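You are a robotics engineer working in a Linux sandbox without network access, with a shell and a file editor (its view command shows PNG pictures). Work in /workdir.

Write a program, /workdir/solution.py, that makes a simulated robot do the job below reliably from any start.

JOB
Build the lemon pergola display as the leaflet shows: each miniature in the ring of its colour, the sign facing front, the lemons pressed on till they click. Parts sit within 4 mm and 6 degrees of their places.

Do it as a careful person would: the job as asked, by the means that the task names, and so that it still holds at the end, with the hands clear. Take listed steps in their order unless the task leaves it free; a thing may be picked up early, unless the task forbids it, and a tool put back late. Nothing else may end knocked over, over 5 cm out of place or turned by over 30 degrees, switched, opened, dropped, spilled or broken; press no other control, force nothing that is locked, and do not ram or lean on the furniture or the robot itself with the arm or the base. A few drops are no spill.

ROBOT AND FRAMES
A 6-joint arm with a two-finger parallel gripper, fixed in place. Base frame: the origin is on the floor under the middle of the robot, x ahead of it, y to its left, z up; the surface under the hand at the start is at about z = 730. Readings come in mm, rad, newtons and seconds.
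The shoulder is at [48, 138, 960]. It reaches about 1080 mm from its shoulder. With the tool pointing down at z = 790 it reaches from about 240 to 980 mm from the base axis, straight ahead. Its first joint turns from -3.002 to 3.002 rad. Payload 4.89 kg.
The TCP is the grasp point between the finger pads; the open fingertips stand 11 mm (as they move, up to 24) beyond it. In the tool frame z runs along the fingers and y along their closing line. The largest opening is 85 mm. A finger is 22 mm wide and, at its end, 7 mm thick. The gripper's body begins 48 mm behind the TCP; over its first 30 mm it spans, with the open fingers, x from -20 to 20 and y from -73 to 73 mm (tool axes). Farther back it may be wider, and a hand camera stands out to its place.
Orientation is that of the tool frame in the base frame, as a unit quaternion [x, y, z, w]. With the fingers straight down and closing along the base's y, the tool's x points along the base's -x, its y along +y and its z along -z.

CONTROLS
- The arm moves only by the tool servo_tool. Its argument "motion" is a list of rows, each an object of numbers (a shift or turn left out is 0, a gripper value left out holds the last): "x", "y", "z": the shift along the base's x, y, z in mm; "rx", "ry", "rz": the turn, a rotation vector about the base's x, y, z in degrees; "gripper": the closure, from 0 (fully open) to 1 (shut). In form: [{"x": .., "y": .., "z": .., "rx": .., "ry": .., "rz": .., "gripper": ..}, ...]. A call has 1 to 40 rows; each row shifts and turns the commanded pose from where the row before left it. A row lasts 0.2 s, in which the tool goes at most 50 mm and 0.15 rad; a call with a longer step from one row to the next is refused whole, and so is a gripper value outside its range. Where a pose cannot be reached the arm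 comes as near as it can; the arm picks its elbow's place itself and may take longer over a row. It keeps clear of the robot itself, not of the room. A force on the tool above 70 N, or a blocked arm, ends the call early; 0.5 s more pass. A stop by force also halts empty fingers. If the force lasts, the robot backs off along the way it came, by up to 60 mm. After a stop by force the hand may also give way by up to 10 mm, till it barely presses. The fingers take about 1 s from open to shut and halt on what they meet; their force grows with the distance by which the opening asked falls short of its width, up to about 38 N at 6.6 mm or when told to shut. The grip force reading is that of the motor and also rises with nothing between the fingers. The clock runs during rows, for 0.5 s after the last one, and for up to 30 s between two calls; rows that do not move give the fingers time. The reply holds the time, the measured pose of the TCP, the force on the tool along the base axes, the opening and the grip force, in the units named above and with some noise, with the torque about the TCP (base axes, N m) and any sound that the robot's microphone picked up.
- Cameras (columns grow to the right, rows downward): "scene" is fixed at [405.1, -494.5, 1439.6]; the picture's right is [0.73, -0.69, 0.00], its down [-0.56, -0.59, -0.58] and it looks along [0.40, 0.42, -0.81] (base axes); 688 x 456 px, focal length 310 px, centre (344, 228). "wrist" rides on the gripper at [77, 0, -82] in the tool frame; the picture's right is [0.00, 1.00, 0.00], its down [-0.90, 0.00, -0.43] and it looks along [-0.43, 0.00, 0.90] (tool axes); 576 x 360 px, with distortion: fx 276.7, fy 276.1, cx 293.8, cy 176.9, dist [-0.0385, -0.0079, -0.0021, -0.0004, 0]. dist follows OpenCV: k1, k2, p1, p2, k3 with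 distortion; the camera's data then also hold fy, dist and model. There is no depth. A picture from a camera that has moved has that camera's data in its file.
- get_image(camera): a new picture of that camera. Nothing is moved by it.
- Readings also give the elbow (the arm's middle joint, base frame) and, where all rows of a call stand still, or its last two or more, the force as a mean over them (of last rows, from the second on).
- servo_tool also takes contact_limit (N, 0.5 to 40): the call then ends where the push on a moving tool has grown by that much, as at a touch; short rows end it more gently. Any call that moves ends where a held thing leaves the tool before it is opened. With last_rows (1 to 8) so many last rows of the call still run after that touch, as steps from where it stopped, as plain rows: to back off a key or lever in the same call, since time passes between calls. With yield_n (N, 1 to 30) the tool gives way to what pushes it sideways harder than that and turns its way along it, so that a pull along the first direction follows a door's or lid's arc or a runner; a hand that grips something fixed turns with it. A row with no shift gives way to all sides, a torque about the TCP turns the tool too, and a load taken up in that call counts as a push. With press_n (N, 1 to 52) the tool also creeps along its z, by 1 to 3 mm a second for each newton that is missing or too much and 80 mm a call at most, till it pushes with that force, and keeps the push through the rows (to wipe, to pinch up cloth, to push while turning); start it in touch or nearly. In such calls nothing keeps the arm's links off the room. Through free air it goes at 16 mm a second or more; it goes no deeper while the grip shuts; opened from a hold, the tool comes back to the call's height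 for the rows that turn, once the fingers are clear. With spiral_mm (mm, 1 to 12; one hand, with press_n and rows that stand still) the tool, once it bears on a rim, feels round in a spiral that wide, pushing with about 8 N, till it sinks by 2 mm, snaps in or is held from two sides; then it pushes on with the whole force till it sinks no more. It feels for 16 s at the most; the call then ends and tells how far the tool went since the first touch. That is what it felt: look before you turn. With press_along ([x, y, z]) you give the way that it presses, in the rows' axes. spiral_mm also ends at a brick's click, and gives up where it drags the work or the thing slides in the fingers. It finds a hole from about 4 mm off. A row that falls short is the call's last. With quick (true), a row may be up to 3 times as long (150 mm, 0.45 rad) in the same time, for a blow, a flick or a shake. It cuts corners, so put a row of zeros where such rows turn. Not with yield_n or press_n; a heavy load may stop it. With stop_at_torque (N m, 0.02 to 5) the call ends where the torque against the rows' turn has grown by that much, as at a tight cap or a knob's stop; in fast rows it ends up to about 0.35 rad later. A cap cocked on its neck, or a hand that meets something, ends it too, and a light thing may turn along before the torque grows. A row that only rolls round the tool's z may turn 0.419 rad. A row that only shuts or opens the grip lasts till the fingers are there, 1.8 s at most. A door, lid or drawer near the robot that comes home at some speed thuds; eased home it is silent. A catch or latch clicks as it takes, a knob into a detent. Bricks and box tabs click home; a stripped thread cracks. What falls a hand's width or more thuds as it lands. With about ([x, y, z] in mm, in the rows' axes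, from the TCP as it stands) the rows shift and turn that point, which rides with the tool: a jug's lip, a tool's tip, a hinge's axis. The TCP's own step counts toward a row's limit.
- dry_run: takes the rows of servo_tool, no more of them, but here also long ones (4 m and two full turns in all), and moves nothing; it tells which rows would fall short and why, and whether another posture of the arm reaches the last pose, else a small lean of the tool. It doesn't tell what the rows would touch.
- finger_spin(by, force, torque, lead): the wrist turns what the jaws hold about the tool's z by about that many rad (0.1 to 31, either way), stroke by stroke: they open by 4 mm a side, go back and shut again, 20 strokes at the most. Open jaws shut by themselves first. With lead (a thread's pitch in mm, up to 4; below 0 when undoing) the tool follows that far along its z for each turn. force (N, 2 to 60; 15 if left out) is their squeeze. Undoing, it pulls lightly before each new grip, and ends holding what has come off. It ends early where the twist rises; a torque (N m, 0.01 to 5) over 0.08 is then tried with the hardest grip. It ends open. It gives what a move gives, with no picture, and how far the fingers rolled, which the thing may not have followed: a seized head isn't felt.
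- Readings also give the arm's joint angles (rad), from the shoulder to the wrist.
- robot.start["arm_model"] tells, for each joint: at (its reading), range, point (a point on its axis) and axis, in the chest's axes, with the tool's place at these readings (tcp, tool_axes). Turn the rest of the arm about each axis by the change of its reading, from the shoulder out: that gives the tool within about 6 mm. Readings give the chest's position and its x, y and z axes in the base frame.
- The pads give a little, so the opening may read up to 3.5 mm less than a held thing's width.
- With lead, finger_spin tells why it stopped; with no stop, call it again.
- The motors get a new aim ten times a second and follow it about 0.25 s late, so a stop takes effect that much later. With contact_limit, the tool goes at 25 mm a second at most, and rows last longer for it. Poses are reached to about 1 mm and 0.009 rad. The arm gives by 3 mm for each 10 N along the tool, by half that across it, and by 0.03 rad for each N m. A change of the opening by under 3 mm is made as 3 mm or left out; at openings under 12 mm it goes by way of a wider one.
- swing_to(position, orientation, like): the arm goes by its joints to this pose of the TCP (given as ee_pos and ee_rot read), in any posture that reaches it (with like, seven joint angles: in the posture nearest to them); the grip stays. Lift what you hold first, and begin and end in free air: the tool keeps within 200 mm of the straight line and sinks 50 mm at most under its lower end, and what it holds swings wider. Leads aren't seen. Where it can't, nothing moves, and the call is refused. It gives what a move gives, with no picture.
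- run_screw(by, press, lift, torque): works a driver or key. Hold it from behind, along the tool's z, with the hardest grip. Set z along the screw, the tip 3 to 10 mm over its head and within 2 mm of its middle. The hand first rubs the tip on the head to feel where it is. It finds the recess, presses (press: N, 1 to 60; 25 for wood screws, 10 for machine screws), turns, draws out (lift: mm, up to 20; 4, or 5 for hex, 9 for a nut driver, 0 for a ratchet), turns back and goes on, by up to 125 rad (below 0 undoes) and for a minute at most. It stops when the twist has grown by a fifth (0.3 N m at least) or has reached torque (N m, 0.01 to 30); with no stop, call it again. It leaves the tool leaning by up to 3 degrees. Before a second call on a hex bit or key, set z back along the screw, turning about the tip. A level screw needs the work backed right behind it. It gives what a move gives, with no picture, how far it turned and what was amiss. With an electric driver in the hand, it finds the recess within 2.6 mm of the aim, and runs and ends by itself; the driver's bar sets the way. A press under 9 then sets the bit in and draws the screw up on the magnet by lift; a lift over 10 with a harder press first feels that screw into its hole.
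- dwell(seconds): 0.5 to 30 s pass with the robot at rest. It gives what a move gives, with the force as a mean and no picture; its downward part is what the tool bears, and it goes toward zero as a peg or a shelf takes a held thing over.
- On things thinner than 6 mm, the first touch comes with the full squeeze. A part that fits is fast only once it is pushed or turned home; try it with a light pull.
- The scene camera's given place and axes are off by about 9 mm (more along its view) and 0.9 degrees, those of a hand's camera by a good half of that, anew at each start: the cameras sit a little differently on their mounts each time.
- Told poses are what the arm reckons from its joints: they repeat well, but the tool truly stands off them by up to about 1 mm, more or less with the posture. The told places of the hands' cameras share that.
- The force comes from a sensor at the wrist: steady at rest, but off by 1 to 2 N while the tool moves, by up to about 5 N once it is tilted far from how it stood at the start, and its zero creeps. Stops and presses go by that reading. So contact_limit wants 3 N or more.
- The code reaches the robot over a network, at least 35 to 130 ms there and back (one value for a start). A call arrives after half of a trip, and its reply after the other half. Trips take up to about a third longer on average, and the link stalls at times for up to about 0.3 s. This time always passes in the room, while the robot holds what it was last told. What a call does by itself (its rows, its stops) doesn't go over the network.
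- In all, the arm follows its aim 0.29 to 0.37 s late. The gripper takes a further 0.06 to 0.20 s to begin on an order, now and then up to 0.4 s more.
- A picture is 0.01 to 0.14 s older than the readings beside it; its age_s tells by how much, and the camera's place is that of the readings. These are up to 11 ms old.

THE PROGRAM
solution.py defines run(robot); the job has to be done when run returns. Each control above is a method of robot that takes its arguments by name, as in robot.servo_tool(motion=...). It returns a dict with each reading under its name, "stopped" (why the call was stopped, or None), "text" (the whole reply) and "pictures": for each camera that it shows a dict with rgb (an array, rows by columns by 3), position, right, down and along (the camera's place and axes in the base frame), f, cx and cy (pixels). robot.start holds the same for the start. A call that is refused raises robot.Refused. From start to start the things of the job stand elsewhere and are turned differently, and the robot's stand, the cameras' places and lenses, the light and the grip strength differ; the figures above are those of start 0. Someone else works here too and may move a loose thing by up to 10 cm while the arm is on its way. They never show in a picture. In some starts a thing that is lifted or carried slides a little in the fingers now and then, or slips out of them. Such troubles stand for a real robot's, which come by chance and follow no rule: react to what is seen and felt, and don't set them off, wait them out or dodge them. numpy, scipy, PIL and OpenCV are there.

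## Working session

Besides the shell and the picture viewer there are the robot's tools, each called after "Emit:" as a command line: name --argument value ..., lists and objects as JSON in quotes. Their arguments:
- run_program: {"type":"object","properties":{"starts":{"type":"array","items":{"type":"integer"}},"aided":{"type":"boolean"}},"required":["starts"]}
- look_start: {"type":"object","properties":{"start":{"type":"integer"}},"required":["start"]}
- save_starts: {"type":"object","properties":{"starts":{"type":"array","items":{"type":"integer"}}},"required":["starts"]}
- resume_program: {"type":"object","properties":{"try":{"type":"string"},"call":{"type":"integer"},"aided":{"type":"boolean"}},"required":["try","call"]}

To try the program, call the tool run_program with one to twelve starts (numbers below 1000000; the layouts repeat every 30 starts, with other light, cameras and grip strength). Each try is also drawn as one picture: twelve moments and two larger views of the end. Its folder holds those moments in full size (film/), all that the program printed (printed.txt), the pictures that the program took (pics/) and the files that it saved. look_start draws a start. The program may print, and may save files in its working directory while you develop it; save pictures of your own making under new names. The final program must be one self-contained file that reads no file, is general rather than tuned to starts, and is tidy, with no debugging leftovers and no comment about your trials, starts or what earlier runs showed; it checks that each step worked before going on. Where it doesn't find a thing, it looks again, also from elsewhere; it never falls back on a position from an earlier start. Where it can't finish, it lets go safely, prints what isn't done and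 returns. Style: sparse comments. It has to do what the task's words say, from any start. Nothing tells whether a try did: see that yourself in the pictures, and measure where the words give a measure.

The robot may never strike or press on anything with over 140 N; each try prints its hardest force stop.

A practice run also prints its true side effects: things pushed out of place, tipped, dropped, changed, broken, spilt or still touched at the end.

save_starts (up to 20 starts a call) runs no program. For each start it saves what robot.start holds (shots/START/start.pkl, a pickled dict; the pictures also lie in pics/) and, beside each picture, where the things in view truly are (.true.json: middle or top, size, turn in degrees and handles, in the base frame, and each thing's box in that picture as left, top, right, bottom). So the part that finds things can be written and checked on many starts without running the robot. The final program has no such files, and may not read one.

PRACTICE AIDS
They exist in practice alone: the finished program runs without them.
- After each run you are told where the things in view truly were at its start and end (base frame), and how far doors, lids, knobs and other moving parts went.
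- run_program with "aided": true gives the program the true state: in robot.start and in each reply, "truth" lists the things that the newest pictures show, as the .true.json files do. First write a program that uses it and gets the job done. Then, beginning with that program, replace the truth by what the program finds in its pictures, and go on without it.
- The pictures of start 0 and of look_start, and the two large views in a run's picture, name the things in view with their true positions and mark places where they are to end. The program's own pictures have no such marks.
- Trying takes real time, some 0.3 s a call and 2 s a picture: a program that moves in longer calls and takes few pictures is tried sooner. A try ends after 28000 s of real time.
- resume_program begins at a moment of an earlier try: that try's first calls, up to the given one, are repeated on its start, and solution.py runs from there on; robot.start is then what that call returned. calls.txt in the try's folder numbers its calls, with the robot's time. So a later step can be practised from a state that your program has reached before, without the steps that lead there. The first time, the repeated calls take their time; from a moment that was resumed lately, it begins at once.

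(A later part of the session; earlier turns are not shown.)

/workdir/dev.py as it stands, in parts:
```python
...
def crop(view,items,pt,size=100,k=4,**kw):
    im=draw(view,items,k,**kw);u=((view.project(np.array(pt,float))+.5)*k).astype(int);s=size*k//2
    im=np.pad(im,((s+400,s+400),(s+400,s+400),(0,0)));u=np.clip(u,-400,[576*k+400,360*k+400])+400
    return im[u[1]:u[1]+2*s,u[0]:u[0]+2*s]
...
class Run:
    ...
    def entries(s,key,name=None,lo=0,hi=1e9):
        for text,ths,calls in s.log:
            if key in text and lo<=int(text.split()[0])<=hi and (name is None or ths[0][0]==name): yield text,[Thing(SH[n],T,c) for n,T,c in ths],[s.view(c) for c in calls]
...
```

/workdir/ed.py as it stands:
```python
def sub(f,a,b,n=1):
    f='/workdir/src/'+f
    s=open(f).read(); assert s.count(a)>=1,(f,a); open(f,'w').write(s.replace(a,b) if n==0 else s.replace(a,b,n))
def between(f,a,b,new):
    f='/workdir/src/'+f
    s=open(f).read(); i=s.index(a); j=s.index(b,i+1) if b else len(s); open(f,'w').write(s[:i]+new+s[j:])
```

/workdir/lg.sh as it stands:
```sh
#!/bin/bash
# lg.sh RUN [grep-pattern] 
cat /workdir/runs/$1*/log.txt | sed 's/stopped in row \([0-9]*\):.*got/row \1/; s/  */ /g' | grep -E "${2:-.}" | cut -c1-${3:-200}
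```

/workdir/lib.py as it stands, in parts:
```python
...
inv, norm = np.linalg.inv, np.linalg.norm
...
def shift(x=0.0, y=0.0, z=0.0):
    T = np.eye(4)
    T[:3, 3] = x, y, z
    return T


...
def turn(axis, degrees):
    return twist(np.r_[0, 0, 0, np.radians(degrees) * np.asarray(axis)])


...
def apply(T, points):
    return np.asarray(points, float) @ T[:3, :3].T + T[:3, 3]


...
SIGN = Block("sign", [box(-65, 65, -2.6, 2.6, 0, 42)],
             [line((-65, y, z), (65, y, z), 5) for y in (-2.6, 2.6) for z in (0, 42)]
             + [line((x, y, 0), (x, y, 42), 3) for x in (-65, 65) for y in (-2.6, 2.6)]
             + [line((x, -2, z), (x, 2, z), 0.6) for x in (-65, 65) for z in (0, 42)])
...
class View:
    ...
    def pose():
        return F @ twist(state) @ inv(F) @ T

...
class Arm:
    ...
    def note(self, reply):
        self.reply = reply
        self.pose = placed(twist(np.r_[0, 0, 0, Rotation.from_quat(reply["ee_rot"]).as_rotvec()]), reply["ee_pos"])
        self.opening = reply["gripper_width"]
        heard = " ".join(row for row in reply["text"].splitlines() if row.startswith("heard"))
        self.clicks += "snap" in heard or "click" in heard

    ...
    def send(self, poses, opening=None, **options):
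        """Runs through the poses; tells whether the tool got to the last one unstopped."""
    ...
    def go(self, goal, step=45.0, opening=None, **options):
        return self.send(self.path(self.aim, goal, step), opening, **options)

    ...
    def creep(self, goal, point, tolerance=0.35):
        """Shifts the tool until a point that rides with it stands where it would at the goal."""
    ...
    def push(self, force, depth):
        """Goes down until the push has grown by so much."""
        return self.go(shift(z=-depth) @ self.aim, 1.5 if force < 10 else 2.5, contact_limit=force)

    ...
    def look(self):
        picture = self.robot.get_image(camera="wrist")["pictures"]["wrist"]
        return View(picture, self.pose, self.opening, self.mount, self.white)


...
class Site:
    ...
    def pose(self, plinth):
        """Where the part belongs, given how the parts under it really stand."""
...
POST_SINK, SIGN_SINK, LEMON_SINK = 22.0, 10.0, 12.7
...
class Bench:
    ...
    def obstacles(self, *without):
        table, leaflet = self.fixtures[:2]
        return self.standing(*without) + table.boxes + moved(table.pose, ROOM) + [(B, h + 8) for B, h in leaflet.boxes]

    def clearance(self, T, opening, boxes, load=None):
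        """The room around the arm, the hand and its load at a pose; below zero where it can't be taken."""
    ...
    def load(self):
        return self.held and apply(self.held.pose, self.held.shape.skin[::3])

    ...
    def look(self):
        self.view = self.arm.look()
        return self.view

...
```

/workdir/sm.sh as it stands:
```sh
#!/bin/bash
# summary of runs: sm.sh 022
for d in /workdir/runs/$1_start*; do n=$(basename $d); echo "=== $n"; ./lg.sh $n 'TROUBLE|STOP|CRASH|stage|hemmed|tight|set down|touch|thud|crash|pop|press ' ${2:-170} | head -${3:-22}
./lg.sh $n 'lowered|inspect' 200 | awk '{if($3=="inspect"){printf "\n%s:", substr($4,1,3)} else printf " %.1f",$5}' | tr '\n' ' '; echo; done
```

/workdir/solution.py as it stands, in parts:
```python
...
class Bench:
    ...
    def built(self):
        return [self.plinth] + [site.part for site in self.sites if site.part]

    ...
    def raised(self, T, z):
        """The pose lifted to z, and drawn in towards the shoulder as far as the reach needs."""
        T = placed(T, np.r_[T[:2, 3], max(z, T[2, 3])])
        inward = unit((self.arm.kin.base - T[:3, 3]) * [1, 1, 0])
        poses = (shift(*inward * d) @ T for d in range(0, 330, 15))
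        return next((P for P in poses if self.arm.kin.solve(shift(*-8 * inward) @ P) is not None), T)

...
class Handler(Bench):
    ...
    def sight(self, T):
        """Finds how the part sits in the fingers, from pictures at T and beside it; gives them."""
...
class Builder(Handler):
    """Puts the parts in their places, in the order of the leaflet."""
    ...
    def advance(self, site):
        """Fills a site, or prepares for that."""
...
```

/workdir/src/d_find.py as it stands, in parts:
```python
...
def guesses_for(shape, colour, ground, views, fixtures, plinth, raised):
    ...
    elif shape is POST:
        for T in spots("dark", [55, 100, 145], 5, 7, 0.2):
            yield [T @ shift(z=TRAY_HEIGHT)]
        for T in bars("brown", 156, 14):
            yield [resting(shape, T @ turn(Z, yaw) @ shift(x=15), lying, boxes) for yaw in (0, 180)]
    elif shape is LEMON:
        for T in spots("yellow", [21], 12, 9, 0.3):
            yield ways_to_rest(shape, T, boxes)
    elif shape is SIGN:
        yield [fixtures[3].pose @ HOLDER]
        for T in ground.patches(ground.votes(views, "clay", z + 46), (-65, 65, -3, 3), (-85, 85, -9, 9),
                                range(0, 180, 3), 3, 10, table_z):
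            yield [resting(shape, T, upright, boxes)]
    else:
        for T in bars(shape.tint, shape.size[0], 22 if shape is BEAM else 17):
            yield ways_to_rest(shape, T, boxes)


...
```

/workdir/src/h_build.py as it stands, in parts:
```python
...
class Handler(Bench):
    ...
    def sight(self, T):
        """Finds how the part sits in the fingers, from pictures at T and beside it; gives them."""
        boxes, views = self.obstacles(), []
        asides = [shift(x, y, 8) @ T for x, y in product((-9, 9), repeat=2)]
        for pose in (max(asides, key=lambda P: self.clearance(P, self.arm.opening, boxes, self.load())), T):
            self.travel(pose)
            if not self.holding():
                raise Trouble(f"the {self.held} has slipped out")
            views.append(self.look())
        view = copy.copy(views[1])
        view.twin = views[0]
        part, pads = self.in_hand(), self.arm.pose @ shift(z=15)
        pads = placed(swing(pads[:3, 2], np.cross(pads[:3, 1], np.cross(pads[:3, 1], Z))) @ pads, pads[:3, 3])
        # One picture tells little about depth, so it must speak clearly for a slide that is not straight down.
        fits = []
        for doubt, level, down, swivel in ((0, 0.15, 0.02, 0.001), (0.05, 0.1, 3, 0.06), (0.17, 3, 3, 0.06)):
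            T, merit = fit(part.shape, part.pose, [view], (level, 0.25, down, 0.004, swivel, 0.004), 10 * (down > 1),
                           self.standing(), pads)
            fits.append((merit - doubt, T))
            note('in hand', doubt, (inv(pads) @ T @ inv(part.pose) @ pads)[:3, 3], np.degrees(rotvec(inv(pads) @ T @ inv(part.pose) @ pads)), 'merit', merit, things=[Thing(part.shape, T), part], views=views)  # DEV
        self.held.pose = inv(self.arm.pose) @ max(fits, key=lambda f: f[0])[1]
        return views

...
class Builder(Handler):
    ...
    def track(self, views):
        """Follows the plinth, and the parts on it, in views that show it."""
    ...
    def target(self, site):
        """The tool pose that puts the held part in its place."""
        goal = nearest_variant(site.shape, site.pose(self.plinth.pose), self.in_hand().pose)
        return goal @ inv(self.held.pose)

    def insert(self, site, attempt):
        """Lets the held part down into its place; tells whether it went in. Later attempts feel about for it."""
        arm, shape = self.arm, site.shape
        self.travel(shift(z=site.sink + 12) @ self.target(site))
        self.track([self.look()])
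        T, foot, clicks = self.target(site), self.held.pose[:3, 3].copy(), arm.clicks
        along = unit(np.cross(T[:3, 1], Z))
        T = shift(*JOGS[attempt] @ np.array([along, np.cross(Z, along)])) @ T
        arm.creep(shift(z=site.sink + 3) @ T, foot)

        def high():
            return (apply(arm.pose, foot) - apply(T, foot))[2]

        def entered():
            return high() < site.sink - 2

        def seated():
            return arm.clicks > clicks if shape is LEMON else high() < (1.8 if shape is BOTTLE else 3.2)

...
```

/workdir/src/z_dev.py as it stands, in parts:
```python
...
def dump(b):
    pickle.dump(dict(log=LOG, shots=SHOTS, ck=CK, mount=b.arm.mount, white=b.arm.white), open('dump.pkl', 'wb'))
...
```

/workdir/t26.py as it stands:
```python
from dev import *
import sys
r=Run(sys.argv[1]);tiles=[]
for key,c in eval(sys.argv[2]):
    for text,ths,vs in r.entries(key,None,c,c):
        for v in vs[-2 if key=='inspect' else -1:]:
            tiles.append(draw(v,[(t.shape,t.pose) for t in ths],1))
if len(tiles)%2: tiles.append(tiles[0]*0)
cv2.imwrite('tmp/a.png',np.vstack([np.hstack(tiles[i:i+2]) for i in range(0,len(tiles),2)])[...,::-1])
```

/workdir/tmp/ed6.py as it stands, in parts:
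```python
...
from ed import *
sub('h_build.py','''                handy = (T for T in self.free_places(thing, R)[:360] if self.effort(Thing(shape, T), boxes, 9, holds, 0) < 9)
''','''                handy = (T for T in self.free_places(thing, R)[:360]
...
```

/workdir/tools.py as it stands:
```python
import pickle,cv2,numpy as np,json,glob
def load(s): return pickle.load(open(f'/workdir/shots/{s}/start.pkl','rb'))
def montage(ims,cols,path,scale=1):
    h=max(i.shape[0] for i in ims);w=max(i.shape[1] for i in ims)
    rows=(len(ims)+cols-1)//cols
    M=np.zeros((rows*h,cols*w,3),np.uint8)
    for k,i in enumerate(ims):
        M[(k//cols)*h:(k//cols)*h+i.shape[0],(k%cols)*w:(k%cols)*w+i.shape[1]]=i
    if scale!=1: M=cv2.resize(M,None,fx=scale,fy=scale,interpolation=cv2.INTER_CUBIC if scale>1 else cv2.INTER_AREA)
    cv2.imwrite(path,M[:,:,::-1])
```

```bash
cd /workdir && ./sm.sh 028 150 14; ./lg.sh 028_start17 '.' 170 | awk '$1>=150' | grep -E 'sign|TROUBLE|hover|shut|surveyed|STOP' | head -50
```

```text
=== 028_start16
 yel: 4.2 ora: -0.0 gre: 0.2 blu: -0.4 red: -0.1 sig: -1.1 pos: 0.0 pos: -1.0 pos: 0.1 pos: -0.2 bea: 0.1 bea: 1.0 raf: -1.4 raf: -3.8 raf: -1.0 raf: 0.2 lem: -0.9 lem: 1.5 lem: 1.9 lem: 1.4
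=== 028_start17
 29 34.6 hemmed in lemon [590.5 92.1 744.5] 20.75
 33 68.2 stage lemon 18.11 tilts 12.32 13.00 open 54 [-17.7 0.0 22.1] to [603.1 478.5 766.5]
 49 104.3 set down -1.28
 280 457.9 TROUBLE the sign does not go in
 290 473.9 set down 13.43
 320 533.0 TROUBLE the sign is not where it was
 351 603.6 TROUBLE the sign is not where it was
 379 663.3 TROUBLE the sign is not where it was
 410 727.2 TROUBLE the sign is not where it was
 438 785.1 TROUBLE the sign is not where it was
 466 844.2 TROUBLE the sign is not where it was
 497 914.0 TROUBLE the sign is not where it was
 lem: yel: 5.7 ora: -0.1 gre: 0.1 blu: 0.4 red: 0.6 sig: 7.1 6.4 7.5 11.9 9.6 8.6 9.4 11.9 sig: sig: sig: sig: sig: sig: sig:
=== 028_start18
 338 588.3 STOP stopped in row 5: the held thing left the tool; the commanded pose is now the measured one [-0.1 0.7 -0.5] [0.5 0.4 -15.8] [stopped in
 338 588.3 TROUBLE the beam did not come away
 369 660.3 TROUBLE the beam is not where it was
 612 1068.2 stage lemon 2.11 tilts 2.37 2.00 open 44 [-16.4 0.0 15.6] to [611.3 318.1 775.1]
 624 1100.9 set down -0.53
 yel: 4.0 ora: 0.8 gre: -0.8 blu: -0.3 red: 0.8 sig: 0.1 pos: -0.3 pos: -0.3 pos: -0.2 pos: 0.1 bea: 18.9 17.8 0.6 bea: bea: bea: 1.1 raf: -0.4 raf: -0.3 raf: -0.0 raf: -0.2 lem: 0.6 lem: 2.7 lem: 2.3 lem: lem: 1.3
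=== 028_start19
 yel: 5.1 ora: 1.1 gre: 0.5 blu: 0.1 red: 0.8 sig: 4.7 3.5 pos: -0.1 pos: -0.2 pos: -0.2 pos: 0.0 bea: 1.1 bea: 0.1 raf: -0.8 raf: -0.1 raf: -0.3 raf: -0.6 lem: 1.5 lem: 2.0 lem: 1.0 lem: 1.3
=== 028_start20
 29 34.6 hemmed in lemon [732.5 35.9 745.4] 16.71
 33 68.6 stage lemon 16.68 tilts 17.16 13.00 open 53 [-17.8 0.0 22.1] to [701.4 430.3 766.0]
 45 100.8 set down -1.11
 513 938.2 stage lemon 2.16 tilts 2.09 2.00 open 44 [-16.4 0.0 15.6] to [668.6 -200.6 766.1]
 529 978.3 set down -1.71
 lem: yel: 4.8 ora: 0.2 gre: -0.2 blu: -0.4 red: 0.6 sig: -1.4 pos: 0.3 pos: 0.2 pos: 0.4 pos: -0.6 bea: 0.4 bea: -0.1 raf: 0.4 raf: 0.2 raf: -0.2 raf: -0.4 lem: 1.6 lem: 1.0 lem: lem: 1.1 lem: 0.7
=== 028_start21
 309 582.6 stage beam 10.83 tilts 30.74 60.00 open 30 [12.4 24.8 0.0] to [577.3 413.0 884.5]
 315 608.7 tight way 0.60
 326 634.5 set down 0.90
 328 637.9 tight way 0.60
 605 1091.0 stage lemon 26.09 tilts 14.19 75.52 open 39 [-18.8 1.3 27.0] to [501.7 518.4 756.4]
 621 1124.0 set down 21.91
 631 1143.8 TROUBLE the lemon is not where it was
 663 1190.4 stage lemon 24.04 tilts 24.46 61.12 open 39 [-16.8 2.5 31.5] to [566.6 516.0 761.0]
 676 1220.6 set down 0.65
 yel: 4.2 ora: 0.0 gre: 1.2 blu: -0.3 red: 0.9 sig: -1.0 pos: -0.1 pos: -0.2 pos: 0.1 pos: -0.0 bea: 0.5 bea: bea: 1.1 raf: 1.1 raf: 7.0 6.7 5.3 5.0 -0.0 raf: -2.3 raf: 0.6 lem: 0.9 lem: 1.3 lem: 1.0 lem: lem: lem: lem: 0.8
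 161 300.4 hover [-0.0 0.2 0.0] merit 0.62
 163 305.4 shut 17.50 [0.4 0.0 0.1] [-0.1 0.3 0.9]
 184 338.4 inspect sign [648.2 -488.6 758.3] [0.6 -2.1 -0.4] tilt 5.39 merit 0.89
 187 345.8 hover [-0.1 0.4 0.3] merit 0.59
 189 350.7 shut 5.20 [0.5 0.1 1.2] [0.1 1.1 0.9]
 280 457.9 TROUBLE the sign does not go in
 316 503.9 surveyed 15 15 [0.0 -0.1 0.3]
 320 533.0 inspect sign [504.2 161.1 753.8] [3.7 58.6 -3.6] tilt 13.41 merit 0.31
 320 533.0 TROUBLE the sign is not where it was
 344 561.0 surveyed 15 15 [0.1 0.2 0.1]
 348 592.4 inspect sign [649.2 -468.4 755.3] [-0.6 4.0 3.6] tilt 0.57 merit 0.38
 351 603.6 hover [0.0 0.0 0.0] merit 0.02
 351 603.6 TROUBLE the sign is not where it was
 375 631.2 surveyed 15 15 [0.1 -0.2 -0.2]
 379 663.3 inspect sign [499.7 117.3 757.5] [-1.3 53.9 8.3] tilt 8.86 merit 0.30
 379 663.3 TROUBLE the sign is not where it was
 403 689.7 surveyed 15 15 [0.0 0.1 0.1]
 407 720.9 inspect sign [644.9 -462.7 759.7] [-4.5 1.9 2.4] tilt 4.63 merit 0.36
 410 727.2 hover [0.7 0.0 -0.0] merit 0.03
 410 727.2 TROUBLE the sign is not where it was
 434 753.0 surveyed 15 15 [-0.1 -0.1 -0.1]
 438 785.1 inspect sign [641.9 -454.1 745.1] [-8.6 -4.5 -10.2] tilt 0.77 merit 0.29
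 438 785.1 TROUBLE the sign is not where it was
 462 812.5 surveyed 15 15 [-0.2 -0.0 -0.1]
 466 844.2 inspect sign [503.6 120.4 753.5] [2.2 56.7 2.3] tilt 12.66 merit 0.30
 466 844.2 TROUBLE the sign is not where it was
 490 871.3 surveyed 15 15 [0.2 0.0 0.0]
 494 902.2 inspect sign [650.1 -462.0 757.0] [1.1 4.5 1.2] tilt 3.29 merit 0.38
 497 914.0 hover [0.0 -0.1 0.1] merit 0.07
 497 914.0 TROUBLE the sign is not where it was
```

```bash
cd /workdir && ./lg.sh 028_start17 '.' 170 | awk '$1>=184 && $1<=292' | grep -v -E 'creep' | head -44; python3 t26.py 028_start17 "[('inspect',184),('hover',187),('in hand 0 ',194),('inspect',348)]" && echo drawn
```

```text
 184 338.4 inspect sign [648.2 -488.6 758.3] [0.6 -2.1 -0.4] tilt 5.39 merit 0.89
 184 338.4 plan 4.65 tilts 5.39 0.00 open 19 [-25.0 -0.0 56.8]
 187 345.8 hover [-0.1 0.4 0.3] merit 0.59
 189 350.7 shut 5.20 [0.5 0.1 1.2] [0.1 1.1 0.9]
 194 360.1 in hand 0 [-0.0 -0.1 0.0] [-0.1 -0.0 -0.0] merit 0.64
 194 360.1 in hand 0.05 [-0.0 0.1 0.9] [0.0 -3.2 0.1] merit 0.63
 194 360.1 in hand 0.17 [-1.0 0.1 1.5] [-0.1 -2.9 0.1] merit 0.67
 194 360.1 track [0.4 -0.4 -0.4] 0.04 [0.94 102]
 196 361.9 track [-0.0 0.1 -0.1] -0.05 [0.91 63]
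 199 366.8 lowered high 7.10 [0.6 -0.6] [0.4 -0.2 0.6] [-0.1 0.0 0.0]
 200 368.2 pushed high 7.10 [0.7 -0.5] [0.6 -0.2 0.4] [-0.1 0.0 0.0]
 205 372.6 in hand 0 [-0.0 -0.1 -0.0] [0.0 0.0 -0.1] merit 0.73
 205 372.6 in hand 0.05 [-0.0 -0.2 -1.8] [0.0 1.0 -0.1] merit 0.77
 205 372.6 in hand 0.17 [-0.6 -0.2 -1.6] [0.0 1.3 -0.1] merit 0.77
 205 372.6 track [-0.3 0.1 0.0] 0.06 [0.94 102]
 207 374.4 track [0.1 -0.1 0.2] -0.04 [0.91 64]
 212 381.2 lowered high 6.42 [0.1 0.5] [0.3 -0.5 0.5] [0.1 0.1 0.0]
 213 382.6 pushed high 6.42 [0.1 0.6] [0.5 -0.8 0.5] [0.1 0.1 0.0]
 218 387.1 in hand 0 [-0.0 0.0 -0.0] [0.0 0.0 -0.0] merit 0.79
 218 387.1 in hand 0.05 [-0.0 -0.0 -1.2] [-0.0 0.6 -0.1] merit 0.82
 218 387.1 in hand 0.17 [-0.3 -0.0 -1.1] [-0.0 0.7 -0.1] merit 0.82
 218 387.1 track [0.0 0.2 -0.5] 0.01 [0.93 102]
 220 388.8 track [0.0 -0.5 0.3] -0.05 [0.89 49]
 223 393.7 lowered high 7.50 [0.5 0.1] [0.3 -0.5 0.5] [0.0 -0.0 0.0]
 224 395.0 pushed high 7.50 [0.6 0.2] [0.1 -0.4 0.6] [0.0 -0.0 0.0]
 225 396.6 pushed hard high 7.40 [0.8 0.2] [0.5 -0.1 1.1] [-0.0 0.0 0.0]
 230 401.1 in hand 0 [-0.0 0.1 -0.0] [0.0 -0.0 0.0] merit 0.79
 230 401.1 in hand 0.05 [0.0 0.0 -1.5] [-0.0 1.1 -0.0] merit 0.84
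 230 401.1 in hand 0.17 [0.0 0.0 -1.5] [-0.0 1.1 -0.0] merit 0.84
 230 401.1 track [-0.0 -0.4 0.2] 0.01 [0.94 102]
 232 402.9 track [0.1 0.1 0.2] -0.04 [0.89 47]
 237 409.0 lowered high 11.89 [-0.2 0.3] [0.4 -0.3 -0.1] [0.1 0.1 0.0]
 242 413.8 in hand 0 [-0.0 0.2 -0.0] [-0.2 -0.0 0.1] merit 0.73
 242 413.8 in hand 0.05 [-0.0 0.2 0.6] [-0.2 -1.3 0.1] merit 0.72
 242 413.8 in hand 0.17 [-0.2 0.2 0.3] [-0.2 -0.7 0.1] merit 0.74
 242 413.8 track [0.1 0.0 0.3] -0.02 [0.93 102]
 244 415.6 track [0.2 0.0 0.0] -0.04 [0.89 47]
 246 419.3 lowered high 9.64 [-0.3 -0.2] [0.7 -0.6 -0.4] [0.1 0.1 0.0]
 251 423.8 in hand 0 [-0.0 -0.3 -0.0] [0.0 -0.0 -0.1] merit 0.76
 251 423.8 in hand 0.05 [-0.0 -0.3 -1.0] [0.0 -0.0 -0.1] merit 0.79
 251 423.8 in hand 0.17 [-0.6 -0.3 -0.5] [0.0 1.0 -0.1] merit 0.77
 251 423.8 track [0.6 0.6 0.0] 0.02 [0.93 102]
 253 425.6 track [-0.5 -0.8 0.0] -0.08 [0.89 50]
 257 431.1 lowered high 8.60 [-0.3 0.0] [0.2 -0.3 0.4] [0.0 0.0 0.0]
drawn
```

View /workdir/tmp/a.png

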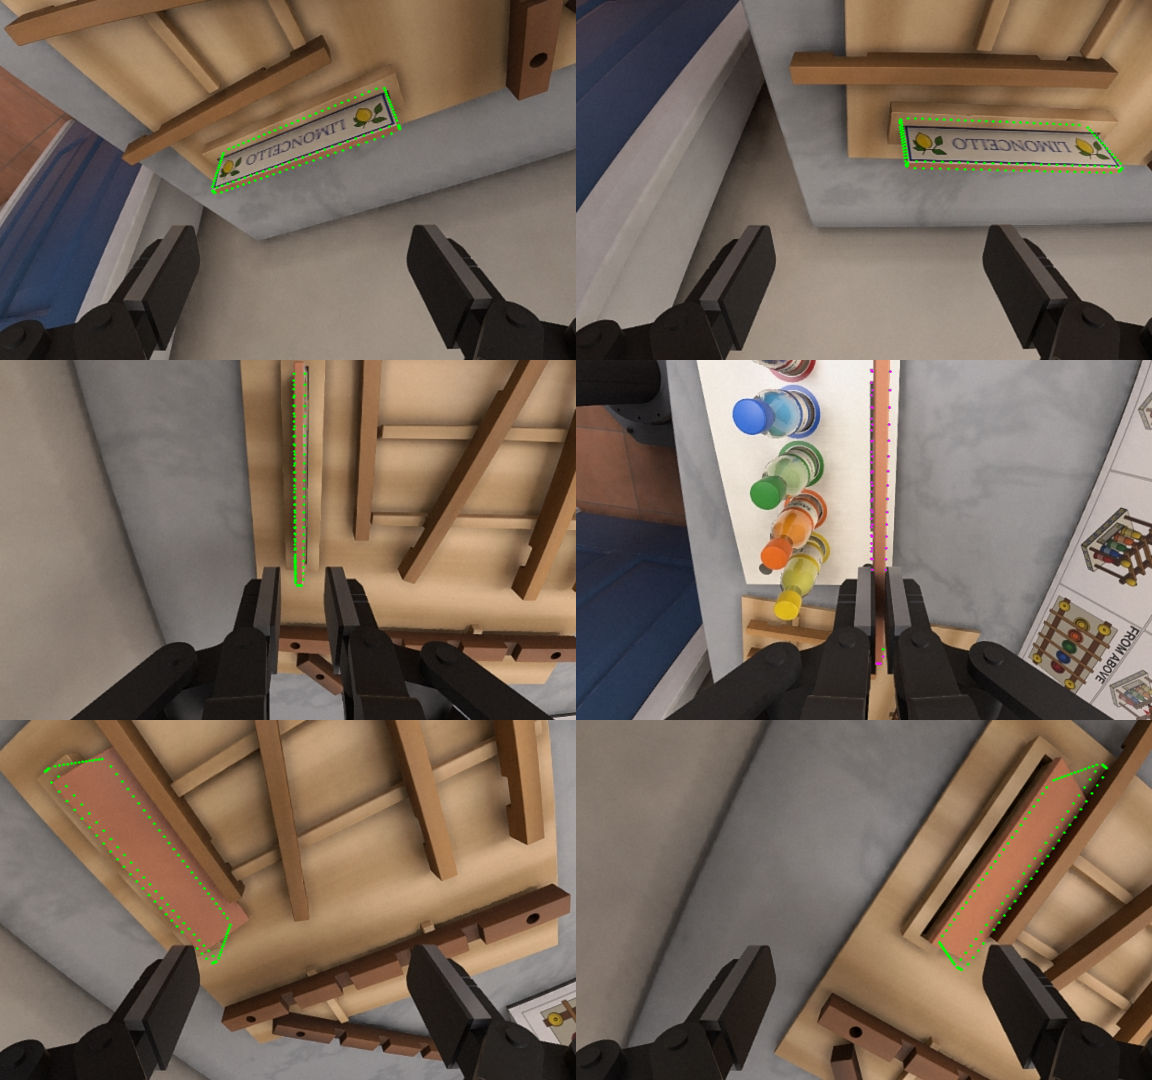

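```bash
cd /workdir && for d in runs/02[0-8]_*; do echo -n "$(basename $d) "; awk '/inspect sign/{f=1} /inspect post/{f=0} f' $d/log.txt | grep -E ' plan |lowered|measure sign|in hand 0.17' | sed 's/  */ /g; s/^ //' | awk '{ if($3=="plan") printf " plan %s/%s %s %s", $6,$7,$10,$12; else if($3=="lowered") printf " L%s",$5; else if($3=="measure") printf " M%s %s %s a%s",$5,$6,$7,$8; else if(!n++) printf " ih%s %s r%s",$6,$8,$10}'; echo; done | cut -c1-190
```

```text
020_start2  plan 14.44/15.00 [5.6 58.8] L5.36 L4.74 L1.35 M[0.1 0.5 -0.9] a2.09
020_start3  plan 3.17/0.00 [-25.0 56.8] L-0.64 M[-0.8 0.8 -0.8] a2.75
020_start4  plan 1.55/0.00 [-25.0 56.8] L0.94 M[1.1 0.6 4.0] a3.29 M[0.2 0.7 -0.9] a2.56
020_start7  plan 2.82/0.00 [-25.0 56.8] plan 1.69/0.00 [-25.0 56.8]
020_start8  plan 15.75/15.00 [5.6 58.8] L-1.49 M[-0.2 0.9 -0.8] a2.16
021_start0  plan 1.51/0.00 [-25.0 56.8] L-0.51 M[0.6 0.3 -1.2] a0.75
021_start1  plan 15.18/15.00 [5.6 58.8] L8.18 L4.12 L4.10 M[0.8 0.7 -1.1] a1.46
021_start3  plan 2.61/0.00 [-0.0 56.8] L-0.57 M[0.6 0.8 -0.8] a2.64
021_start5  plan 15.36/15.00 [5.6 58.8] L-2.03 M[-0.1 0.1 -1.2] a0.92
021_start7  plan 3.61/0.00 [-12.0 56.8] plan 3.23/0.00 [-12.0 56.8] plan 2.65/0.00 [-25.0 56.8] plan 13.32/15.00 [-6.4 58.8] L7.22 M[-0.6 0.7 -0.8] a0.74
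022_start0  plan 0.80/0.00 [-0.0 56.8] ih[2.6 4.0] r-4.5 L1.00 M[-0.3 1.0 -1.2] a1.40
022_start1  plan 0.69/0.00 [12.0 56.8] ih[-0.3 1.5] r-1.9 L-0.93 M[-0.2 0.9 -1.0] a0.90
022_start6  plan 1.10/0.00 [-25.0 56.8] ih[-4.0 -4.1] r-5.4 L-0.54 M[0.1 0.6 -0.9] a1.19
022_start7  plan 7.43/0.00 [-0.0 56.8] ih[-0.1 2.9] r-2.0 L6.95 M[-0.2 0.3 -0.6] a0.27
022_start9  plan 16.11/15.00 [5.6 58.8] ih[0.6 -2.8] r0.1 L-0.75 M[0.0 0.1 -0.6] a1.87
023_start0 
024_start6 
025_start10  plan 15.64/15.00 [-6.4 58.8] ih[0.3 2.3] r1.2 L-0.35 M[-0.2 0.0 -0.8] a0.90
025_start11  plan 15.34/15.00 [5.6 58.8] ih[0.4 0.2] r-0.6 L-0.41 M[0.2 0.3 -0.7] a1.68
025_start12  plan 15.22/15.00 [-5.6 58.8] ih[-1.0 -0.2] r-0.1 L3.97 M[-0.1 0.0 3.4] a3.69 M[0.2 -0.5 -0.6] a0.52
025_start13  plan 3.37/0.00 [-45.0 56.8] ih[-0.3 1.7] r-1.9 L-0.74 M[0.4 0.2 -1.1] a0.81
025_start14  plan 15.69/15.00 [5.6 58.8] ih[0.3 0.6] r0.6 L-1.77 M[-0.7 0.2 -0.6] a2.32
026_start10 
027_start11  plan 4.16/0.00 [0.0 56.8] ih[-1.5 0.9] r-7.8 L-0.76 M[-0.3 0.6 -0.6] a1.67
027_start13  plan 15.31/15.00 [38.6 55.3] ih[5.8 1.6] r-7.1 L5.11 M[0.4 0.5 -1.7] a0.62
027_start14  plan 15.47/15.00 [5.6 58.8] ih[0.4 -0.8] r-0.0 L-0.91 M[-0.5 0.3 -0.9] a1.40
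027_start15  plan 6.29/0.00 [0.0 56.8] ih[4.4 1.4] r-6.6 L-0.57 M[0.4 0.2 -1.0] a1.80
027_start16  plan 15.09/15.00 [5.6 58.8] ih[-0.1 0.7] r0.1 L-1.05 M[0.2 0.1 -1.1] a1.48
027_start17  plan 5.97/0.00 [-25.0 56.8] ih[-1.0 3.0] r-4.0 L-0.35 M[2.0 0.4 3.3] a0.37 M[0.7 -0.6 4.7] a3.96 M[0.6 -0.5 4.6] a4.48 plan 5.16/0.00 [-25.0 56.8] L-0.81 M[-0.4 0.7 -1.1] a0.78
028_start16  plan 2.28/0.00 [-0.0 56.8] ih[3.1 -3.5] r-6.1 L-1.08 M[-0.3 0.3 -1.1] a1.46
028_start17  plan 5.39/0.00 [-25.0 56.8] ih[-1.0 1.5] r-2.9 L7.10 L6.42 L7.50 L11.89 L9.64 L8.60 L9.42 L11.94 plan 0.57/0.00 [-25.0 56.8] plan 4.63/0.00 [-45.0 56.8] plan 3.29/0.00 [-45.0 56
028_start18  plan 15.01/15.00 [5.6 58.8] ih[0.0 1.7] r-4.2 L0.15 M[0.2 0.9 -1.1] a1.52
028_start19  plan 16.05/15.00 [5.6 58.8] ih[-0.3 0.8] r-0.3 L4.69 L3.52 M[0.2 0.5 -0.3] a1.90
028_start20  plan 15.27/15.00 [5.6 58.8] ih[-0.2 2.2] r3.7 L-1.41 M[0.3 0.3 -0.9] a1.75
028_start21  plan 3.93/0.00 [-0.0 56.8] ih[3.5 1.4] r-5.3 L-0.99 M[-0.3 0.6 -0.9] a2.20awk: fatal: cannot open file `runs/023_start0/log.txt' for reading: No such file or directory
```

```bash
cd /workdir && cat mk.py && python3 - <<'E'
from ed import *
sub('h_build.py','''    def insert(self, site, attempt):''','''    def level_sign(self, T):
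        """Rests the sign on the plinth in front of its slot, which turns it straight in the fingers again."""
        arm, foot = self.arm, self.held.pose[:3, 3]
        T = shift(*-9 * self.plinth.pose[:3, 1] + SIGN_SINK * Z) @ T
        arm.go(shift(z=16) @ T, 6)
        arm.push(7, 24)
        high = (apply(arm.pose, foot) - apply(T, foot))[2]
        note('levelled', high)  # DEV
        self.held.pose = inv(arm.pose) @ shift(z=-high) @ arm.pose @ self.held.pose
        arm.go(shift(z=22) @ arm.aim, 6)

    def lead_in(self, T):
        """Brings one corner of the sign into the slot and up to its end, so that the other corner clears the rim."""
        def tool(end, tilt, outward, high):
            moved_sign = shift(end * (65 + outward), 0, high) @ turn(Y, end * tilt) @ shift(-65 * end)
            return T @ self.held.pose @ moved_sign @ inv(self.held.pose)

        arm, boxes = self.arm, self.obstacles()
        end = max((1, -1), key=lambda end: self.clearance(tool(end, 6, 0, 5), arm.opening, boxes))
        stops = [tool(end, *stop) for stop in ((6, -3.5, 13), (6, -3.5, 5), (6, 1.4, 5), (0, 1.7, 6), (0, 0.5, 3.5))]
        arm.go(shift(z=6) @ stops[0], 6)
        arm.creep(stops[0], apply(self.held.pose, (65 * end, 0, 0)))
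        offset = arm.aim @ inv(stops[0])
        poses = [offset @ twist_between(a, b, t) for a, b in zip(stops, stops[1:]) for t in np.arange(1, 7) / 6]
        arm.send(poses, contact_limit=10)
        note('led in', end, arm.reply['stopped'], arm.reply['force'], arm.reply['wrist_torque'])  # DEV

    def insert(self, site, attempt):''')
sub('h_build.py','''        stops = [tool(end, *stop) for stop in ((6, -3.5, 13), (6, -3.5, 5), (6, 1.4, 5), (0, 1.7, 6), (0, 0.5, 3.5))]
        arm.go(shift(z=6) @ stops[0], 6)
        arm.creep(stops[0], apply(self.held.pose, (65 * end, 0, 0)))
        offset = arm.aim @ inv(stops[0])
        poses = [offset @ twist_between(a, b, t) for a, b in zip(stops, stops[1:]) for t in np.arange(1, 7) / 6]
        arm.send(poses, contact_limit=10)
''','''        stops = [(6, -3.5, 13), (6, -3.5, 5), (6, 1.4, 5), (0, 1.7, 6), (0, 0.5, 3.5)]
        poses = [tool(end, *stop) for a, b in zip(stops, stops[1:]) for stop in np.linspace(a, b, 6)]
        arm.go(shift(z=4) @ poses[0], 6)
        arm.creep(poses[0], apply(self.held.pose, (65 * end, 0, 0)))
        arm.send([arm.aim @ inv(poses[0]) @ pose for pose in poses], contact_limit=10)
''')
sub('h_build.py','''        self.track([self.look()])
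        T, foot, clicks =''','''        self.track([self.look()])
        if shape is SIGN and attempt:
            self.level_sign(self.target(site))
        T, foot, clicks =''')
sub('h_build.py','''        arm.creep(shift(z=site.sink + 3) @ T, foot)

''','''        if shape is SIGN:
            self.lead_in(T)
        else:
            arm.creep(shift(z=site.sink + 3) @ T, foot)

''')
sub('h_build.py','''        # One picture tells little about depth, so it must speak clearly for a slide that is not straight down.
        fits = []
        for doubt, level, down, swivel in ((0, 0.15, 0.02, 0.001), (0.05, 0.1, 3, 0.06), (0.17, 3, 3, 0.06)):
''','''        # One picture tells little about depth, so it must speak clearly for a slide. The sign shows only its edge.
        fits, slides = [], [(0, 0.15, 0.02, 0.001), (0.05, 0.1, 3, 0.06), (0.17, 3, 3, 0.06)]
        for doubt, level, down, swivel in slides[:1] if part.shape is SIGN else slides:
''')
E
python3 - <<'E'
import pickle
print(sorted(pickle.load(open('/workdir/runs/028_start17/dump.pkl','rb'))['ck'])[:9])
E
```

```text
"""mk.py [final | RUN CALL]"""
import sys,glob,re
lib=''.join(open(f).read() for f in sorted(glob.glob('/workdir/src/[a-y]_*.py')))
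if sys.argv[1:]==['final']:
    out=''.join(l for l in lib.splitlines(True) if '# DEV' not in l)
else:
    res=(sys.argv[1],int(sys.argv[2]),int(sys.argv[-1])) if len(sys.argv)>2 else None
    out=lib+open('/workdir/src/z_dev.py').read()+f'RESUME = {res!r}\n'
compile(out,'solution.py','exec');open('/workdir/solution.py','w').write(out);print(len(out.splitlines()),'lines')
[29, 51, 79, 102, 128, 154, 180, 316, 344]
```

```bash
cd /workdir && python3 mk.py 028_start17 180 && cat >> solution.py <<'E'
def _put(self, site, place):
    top = max(apply(t.pose, t.shape.skin)[:, 2].max() for t in self.built())
    above = self.raised(place, place[2, 3] + top + 20 - apply(place, self.load())[:, 2].min())
    self.track(self.sight(above)[1:])
    H = self.held.pose.copy()
    for k, (e, y) in enumerate([(0, 0), (1.5, 0), (-1.5, 0), (2.5, 0), (-2.5, 0), (3.5, 0), (-3.5, 0), (0, .7), (0, -.7), (0, 1.5), (0, -1.5), (0, 0)]):
        self.held.pose = H @ shift(e, y)
        note('EXP', e, y, self.insert(site, min(k, 1)))
        if k < 11: self.arm.go(shift(z=site.sink + 14) @ self.arm.aim, 4)
Builder.put = _put
def _build(self):
    self.advance(self.sites[5])
Builder.build = _build
E
```

```text
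2114 lines
```

Emit:
resume_program --try "028_start17" --call 180

```text
start 17: the program ran to its end; ended at 640 s after 172 calls; force stops 0; side effects: none; picture: runs/029_start17/film.png
truly, at the start (base frame, mm): tiled pergola plinth middle [635.0, -55.0, 744.0], turned 98.0 degrees; chestnut post middle [788.0, 374.0, 831.0], turned -92.0 degrees; chestnut post middle [785.0, 306.0, 831.0], turned -92.0 degrees; chestnut post middle [783.0, 238.0, 831.0], turned -92.0 degrees; chestnut post middle [780.0, 170.0, 831.0], turned -92.0 degrees; notched beam middle [921.0, -406.0, 743.0], turned 40.0 degrees; notched beam middle [794.0, -388.0, 754.0], turned -93.0 degrees; pergola rafter middle [657.0, -267.0, 754.0], turned -93.0 degrees; pergola rafter middle [655.0, -316.0, 754.0], turned -93.0 degrees; pergola rafter middle [607.0, -445.0, 746.0], turned 89.0 degrees; pergola rafter middle [643.0, -381.0, 754.0], turned 69.0 degrees; lemon display miniature middle [687.0, 219.0, 789.0], turned -79.0 degrees; melon display miniature middle [693.0, 390.0, 789.0], turned -112.0 degrees; pistachio display miniature middle [685.0, 162.0, 789.0], turned -68.0 degrees; aniseed display miniature middle [689.0, 276.0, 789.0], turned -90.0 degrees; berry display miniature middle [691.0, 333.0, 789.0], turned -101.0 degrees
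truly, at the end (base frame, mm): tiled pergola plinth middle [635.0, -55.0, 744.0], turned 99.0 degrees; chestnut post middle [788.0, 374.0, 831.0], turned -92.0 degrees; chestnut post middle [785.0, 306.0, 831.0], turned -92.0 degrees; chestnut post middle [783.0, 238.0, 831.0], turned -92.0 degrees; chestnut post middle [780.0, 170.0, 831.0], turned -92.0 degrees; notched beam middle [921.0, -406.0, 743.0], turned 41.0 degrees; notched beam middle [794.0, -389.0, 754.0], turned -93.0 degrees; pergola rafter middle [657.0, -268.0, 754.0], turned -93.0 degrees; pergola rafter middle [655.0, -318.0, 754.0], turned -93.0 degrees; pergola rafter middle [607.0, -446.0, 746.0], turned 89.0 degrees; pergola rafter middle [643.0, -382.0, 754.0], turned 69.0 degrees; lemon display miniature middle [643.0, -141.0, 801.0], turned -118.0 degrees; melon display miniature middle [636.0, -98.0, 801.0], turned -167.0 degrees; pistachio display miniature middle [630.0, -55.0, 801.0], turned -107.0 degrees; aniseed display miniature middle [623.0, -13.0, 801.0], turned -141.0 degrees; berry display miniature middle [616.0, 29.0, 801.0], turned -152.0 degrees
Not placed: 1 x sign, 4 x post, 2 x beam, 4 x rafter, 4 x lemon; a part would not stay in its place.
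calls 352 cpu 9
```

```bash
cd /workdir && ./lg.sh 029_start17 'EXP|levelled|led in|lowered|pushed|measure|STOP|inspect|plan' 150 | sed 's/stopped in row \([0-9]*\).*asked/row \1/'
```

```text
 186 339.4 inspect sign [648.0 -488.4 758.5] [0.3 -1.9 -0.2] tilt 5.68 merit 0.86
 186 339.4 plan 4.65 tilts 5.68 0.00 open 19 [-25.0 -0.0 56.8]
 204 373.4 led in 1 None [0.6 0.1 2.9] [0.4 0.2 -0.0]
 205 375.3 lowered high 0.26 [-0.1 -0.1] [0.7 -1.6 1.3] [0.1 0.0 -0.0]
 205 375.3 EXP 0 0 True
 210 383.0 levelled 0.29
 217 395.1 led in 1 None [0.3 -0.5 -0.1] [0.0 0.0 0.0]
 218 396.9 lowered high 0.11 [-0.0 1.4] [0.7 -0.5 1.2] [0.0 0.1 0.0]
 218 396.9 EXP 1.50 0 True
 223 404.5 levelled -0.33
 230 416.7 led in 1 None [0.0 -5.2 3.2] [0.2 0.2 0.1]
 231 418.2 lowered high 2.19 [0.8 -1.0] [-0.2 -3.6 -0.4] [-0.1 0.1 0.1]
 231 418.2 EXP -1.50 0 True
 236 425.8 levelled -0.24
 240 435.2 led in 1 None [-1.3 1.8 0.9] [0.1 0.1 -0.0]
 241 436.9 lowered high 0.12 [0.2 1.4] [-0.2 -0.2 0.5] [0.2 -0.0 0.0]
 241 436.9 EXP 2.50 0 True
 246 444.5 levelled -0.14
 251 454.9 led in 1 None [0.7 -7.3 3.3] [-0.1 0.1 0.1]
 252 456.5 lowered high 1.21 [0.2 -2.4] [1.1 -4.0 -0.8] [-0.1 0.0 0.0]
 252 456.5 EXP -2.50 0 True
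 257 463.8 levelled 1.91
 264 475.9 led in 1 None [0.1 2.1 6.4] [-0.1 0.0 0.0]
 265 477.1 lowered high 7.04 [-0.7 1.0] [0.6 -0.3 0.3] [0.0 0.0 0.0]
 266 478.5 pushed high 6.07 [-0.6 -0.0] [0.4 -0.6 -0.5] [0.1 0.1 0.0]
 266 478.5 EXP 3.50 0 False
 271 486.7 levelled -0.62
 277 497.9 led in 1 None [1.5 -6.4 3.5] [0.1 0.0 0.0]
 278 499.4 lowered high 3.26 [0.2 -3.0] [1.1 -3.3 -1.8] [-0.2 -0.0 -0.0]
 279 501.1 pushed high 0.14 [0.5 -3.6] [0.7 -1.3 0.7] [0.1 0.1 0.0]
 279 501.1 EXP -3.50 0 True
 284 508.8 levelled -0.70
 288 518.4 led in 1 None [0.4 -1.2 -0.3] [0.1 0.1 0.0]
 289 520.1 lowered high 0.04 [-1.1 0.3] [0.3 -0.9 0.6] [0.1 0.1 0.0]
 289 520.1 EXP 0 0.70 True
 294 527.8 levelled -0.58
 298 537.2 led in 1 None [1.1 -1.0 0.0] [0.1 0.1 0.0]
 299 538.9 lowered high 0.13 [0.3 0.7] [0.5 -0.9 0.5] [0.1 0.0 0.0]
 299 538.9 EXP 0 -0.70 True
 304 546.6 levelled -0.61
 311 559.0 led in 1 None [-1.1 -1.2 4.0] [0.4 0.1 0.1]
 312 560.5 lowered high 2.61 [-0.4 0.3] [0.5 -0.8 0.8] [0.1 0.0 0.1]
 312 560.5 EXP 0 1.50 True
 317 567.8 levelled 1.79
 321 577.2 led in 1 None [0.2 -0.7 -0.4] [0.1 0.0 0.0]
 322 579.0 lowered high 0.17 [0.6 1.2] [0.4 -0.7 0.6] [0.1 0.0 0.0]
 322 579.0 EXP 0 -1.50 True
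 327 586.3 levelled 1.46
 334 598.7 led in 1 None [-0.2 0.1 -0.2] [-0.0 0.1 0.0]
 335 600.4 lowered high 0.65 [0.1 0.5] [0.1 -0.6 0.8] [0.1 0.0 0.1]
 335 600.4 EXP 0 0 True
 340 607.4 measure sign [0.9 0.3 2.3] 0.99 merit 0.64
 348 629.7 STOP None [0.5 -1.3 0.2] [-2.5 -0.4 -15.1] []
 351 634.1 measure sign [0.2 -0.2 5.2] 3.53 merit 0.87
```

```bash
cd /workdir && ./lg.sh 029_start17 '.' 150 | tail -22 | grep -v creep; python3 - <<'E'
from dev import *
r=Run('029_start17');tiles=[]
for text,ths,vs in r.entries('measure'):
    for v in vs: tiles.append(crop(v,[(ths[0].shape,ths[0].pose)],ths[0].middle,280,2))
cv2.imwrite('tmp/a.png',np.vstack([np.hstack(tiles[i:i+2]) for i in range(0,len(tiles),2)])[...,::-1]);print('drawn')
E
```

```text
 322 579.0 lowered high 0.17 [0.6 1.2] [0.4 -0.7 0.6] [0.1 0.0 0.0]
 322 579.0 EXP 0 -1.50 True
 325 581.8 track [-0.1 -0.5 0.1] 0.01 [0.91 63]
 327 586.3 levelled 1.46
 334 598.7 led in 1 None [-0.2 0.1 -0.2] [-0.0 0.1 0.0]
 335 600.4 lowered high 0.65 [0.1 0.5] [0.1 -0.6 0.8] [0.1 0.0 0.1]
 335 600.4 EXP 0 0 True
 340 607.4 track [0.0 0.6 -0.4] 0.08 [0.86 251]
 340 607.4 measure sign [0.9 0.3 2.3] 0.99 merit 0.64
 345 623.8 touch 5.14 [-0.5 -0.5 3.8]
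 346 625.7 press 20 high 5.23 [-2.2 1.7 20.6] 0
 347 627.6 press 35 high 5.13 [-3.2 0.9 35.4] 0
 348 629.7 STOP None [0.5 -1.3 0.2] [-2.5 -0.4 -15.1] []
 351 634.1 track [0.0 0.1 0.5] -0.04 [0.89 212]
 351 634.1 measure sign [0.2 -0.2 5.2] 3.53 merit 0.87
drawn
```

View /workdir/tmp/a.png

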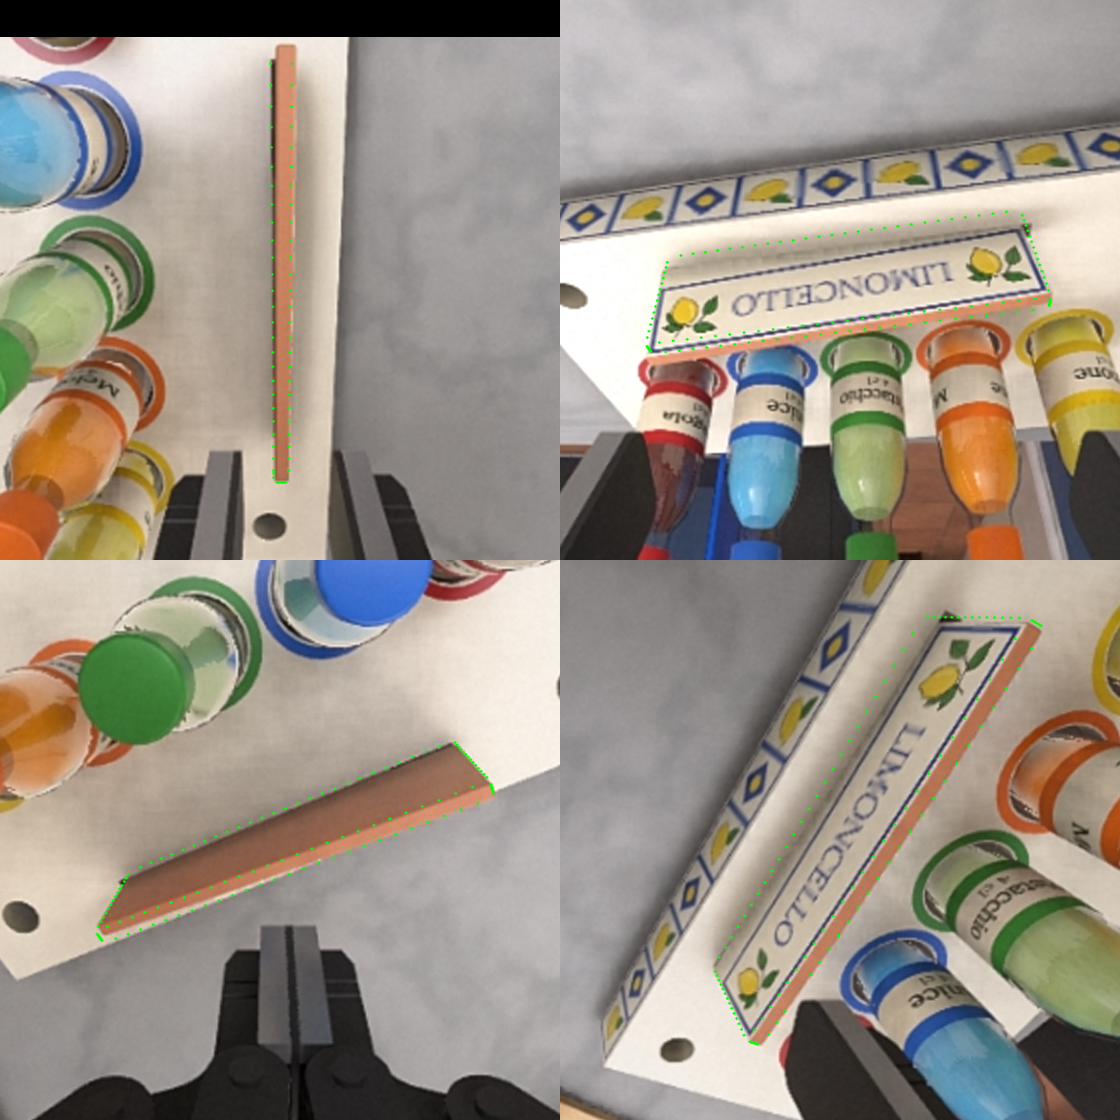

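```bash
cd /workdir && python3 - <<'E'
from ed import *
between('h_build.py','    def lead_in(self, T):','    def insert(self','''    def lead_in(self, T):
        """Wiggles one corner of the sign into the slot and up to its end, so that the other corner clears the rim."""
        def tool(end, tilt, outward, aside, high):
            move = shift(end * (65 + outward), aside, high) @ turn(Y, end * tilt) @ shift(-65 * end)
            return T @ self.held.pose @ move @ inv(self.held.pose)

        arm, boxes, near = self.arm, self.obstacles(), np.copysign(1, self.hold.tool[0, 3])
        end = max((near, -near), key=lambda end: min(2, self.clearance(tool(end, 7, 0, 0, 5), arm.opening, boxes)))
        stops = [(7, -4, 0, 13), (7, -4, 0, 10), (7, -4, 1.1, 9), (7, -4, -1.1, 7.5), (7, -4, 1.1, 6), (7, -4, 0, 4.5),
                 (7, 1.4, 0, 4.5), (3.5, 1.7, 0, 4.5), (0, 1.7, 0, 5), (0, 0.5, 0, 3)]
        poses = [tool(end, *stop) for a, b in zip(stops, stops[1:]) for stop in np.linspace(a, b, 4)]
        arm.go(shift(z=4) @ poses[0], 6)
        arm.creep(poses[0], apply(self.held.pose, (65 * end, 0, 0)))
        arm.send([arm.aim @ inv(poses[0]) @ pose for pose in poses], contact_limit=12)
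        note('led in', end, arm.reply['stopped'], arm.reply['force'], arm.reply['wrist_torque'])  # DEV

''')
E
python3 mk.py 028_start17 180 && cat >> solution.py <<'E'
_target = Builder.target
ERR = [0, 0]
def _t(self, site): return shift(*self.plinth.pose[:3, :2] @ ERR) @ _target(self, site)
Builder.target = _t
Builder.press_home = lambda self, site: None
def _build(self):
    site = self.sites[5]
    for k, e in enumerate([(0, 0), (0, 0), (2, 0), (-2, 0), (0, .8), (0, -.8), (3, 0), (-3, 0), (0, 1.4), (0, -1.4), (0, 0)]):
        ERR[:] = e
        note('EXP', e)
        try: self.advance(site)
        except Trouble as t: note('TROUBLE', t); return
        if site.part: self.loose.append(site.part); site.part = None
Builder.build = _build
E
```

```text
2115 lines
```

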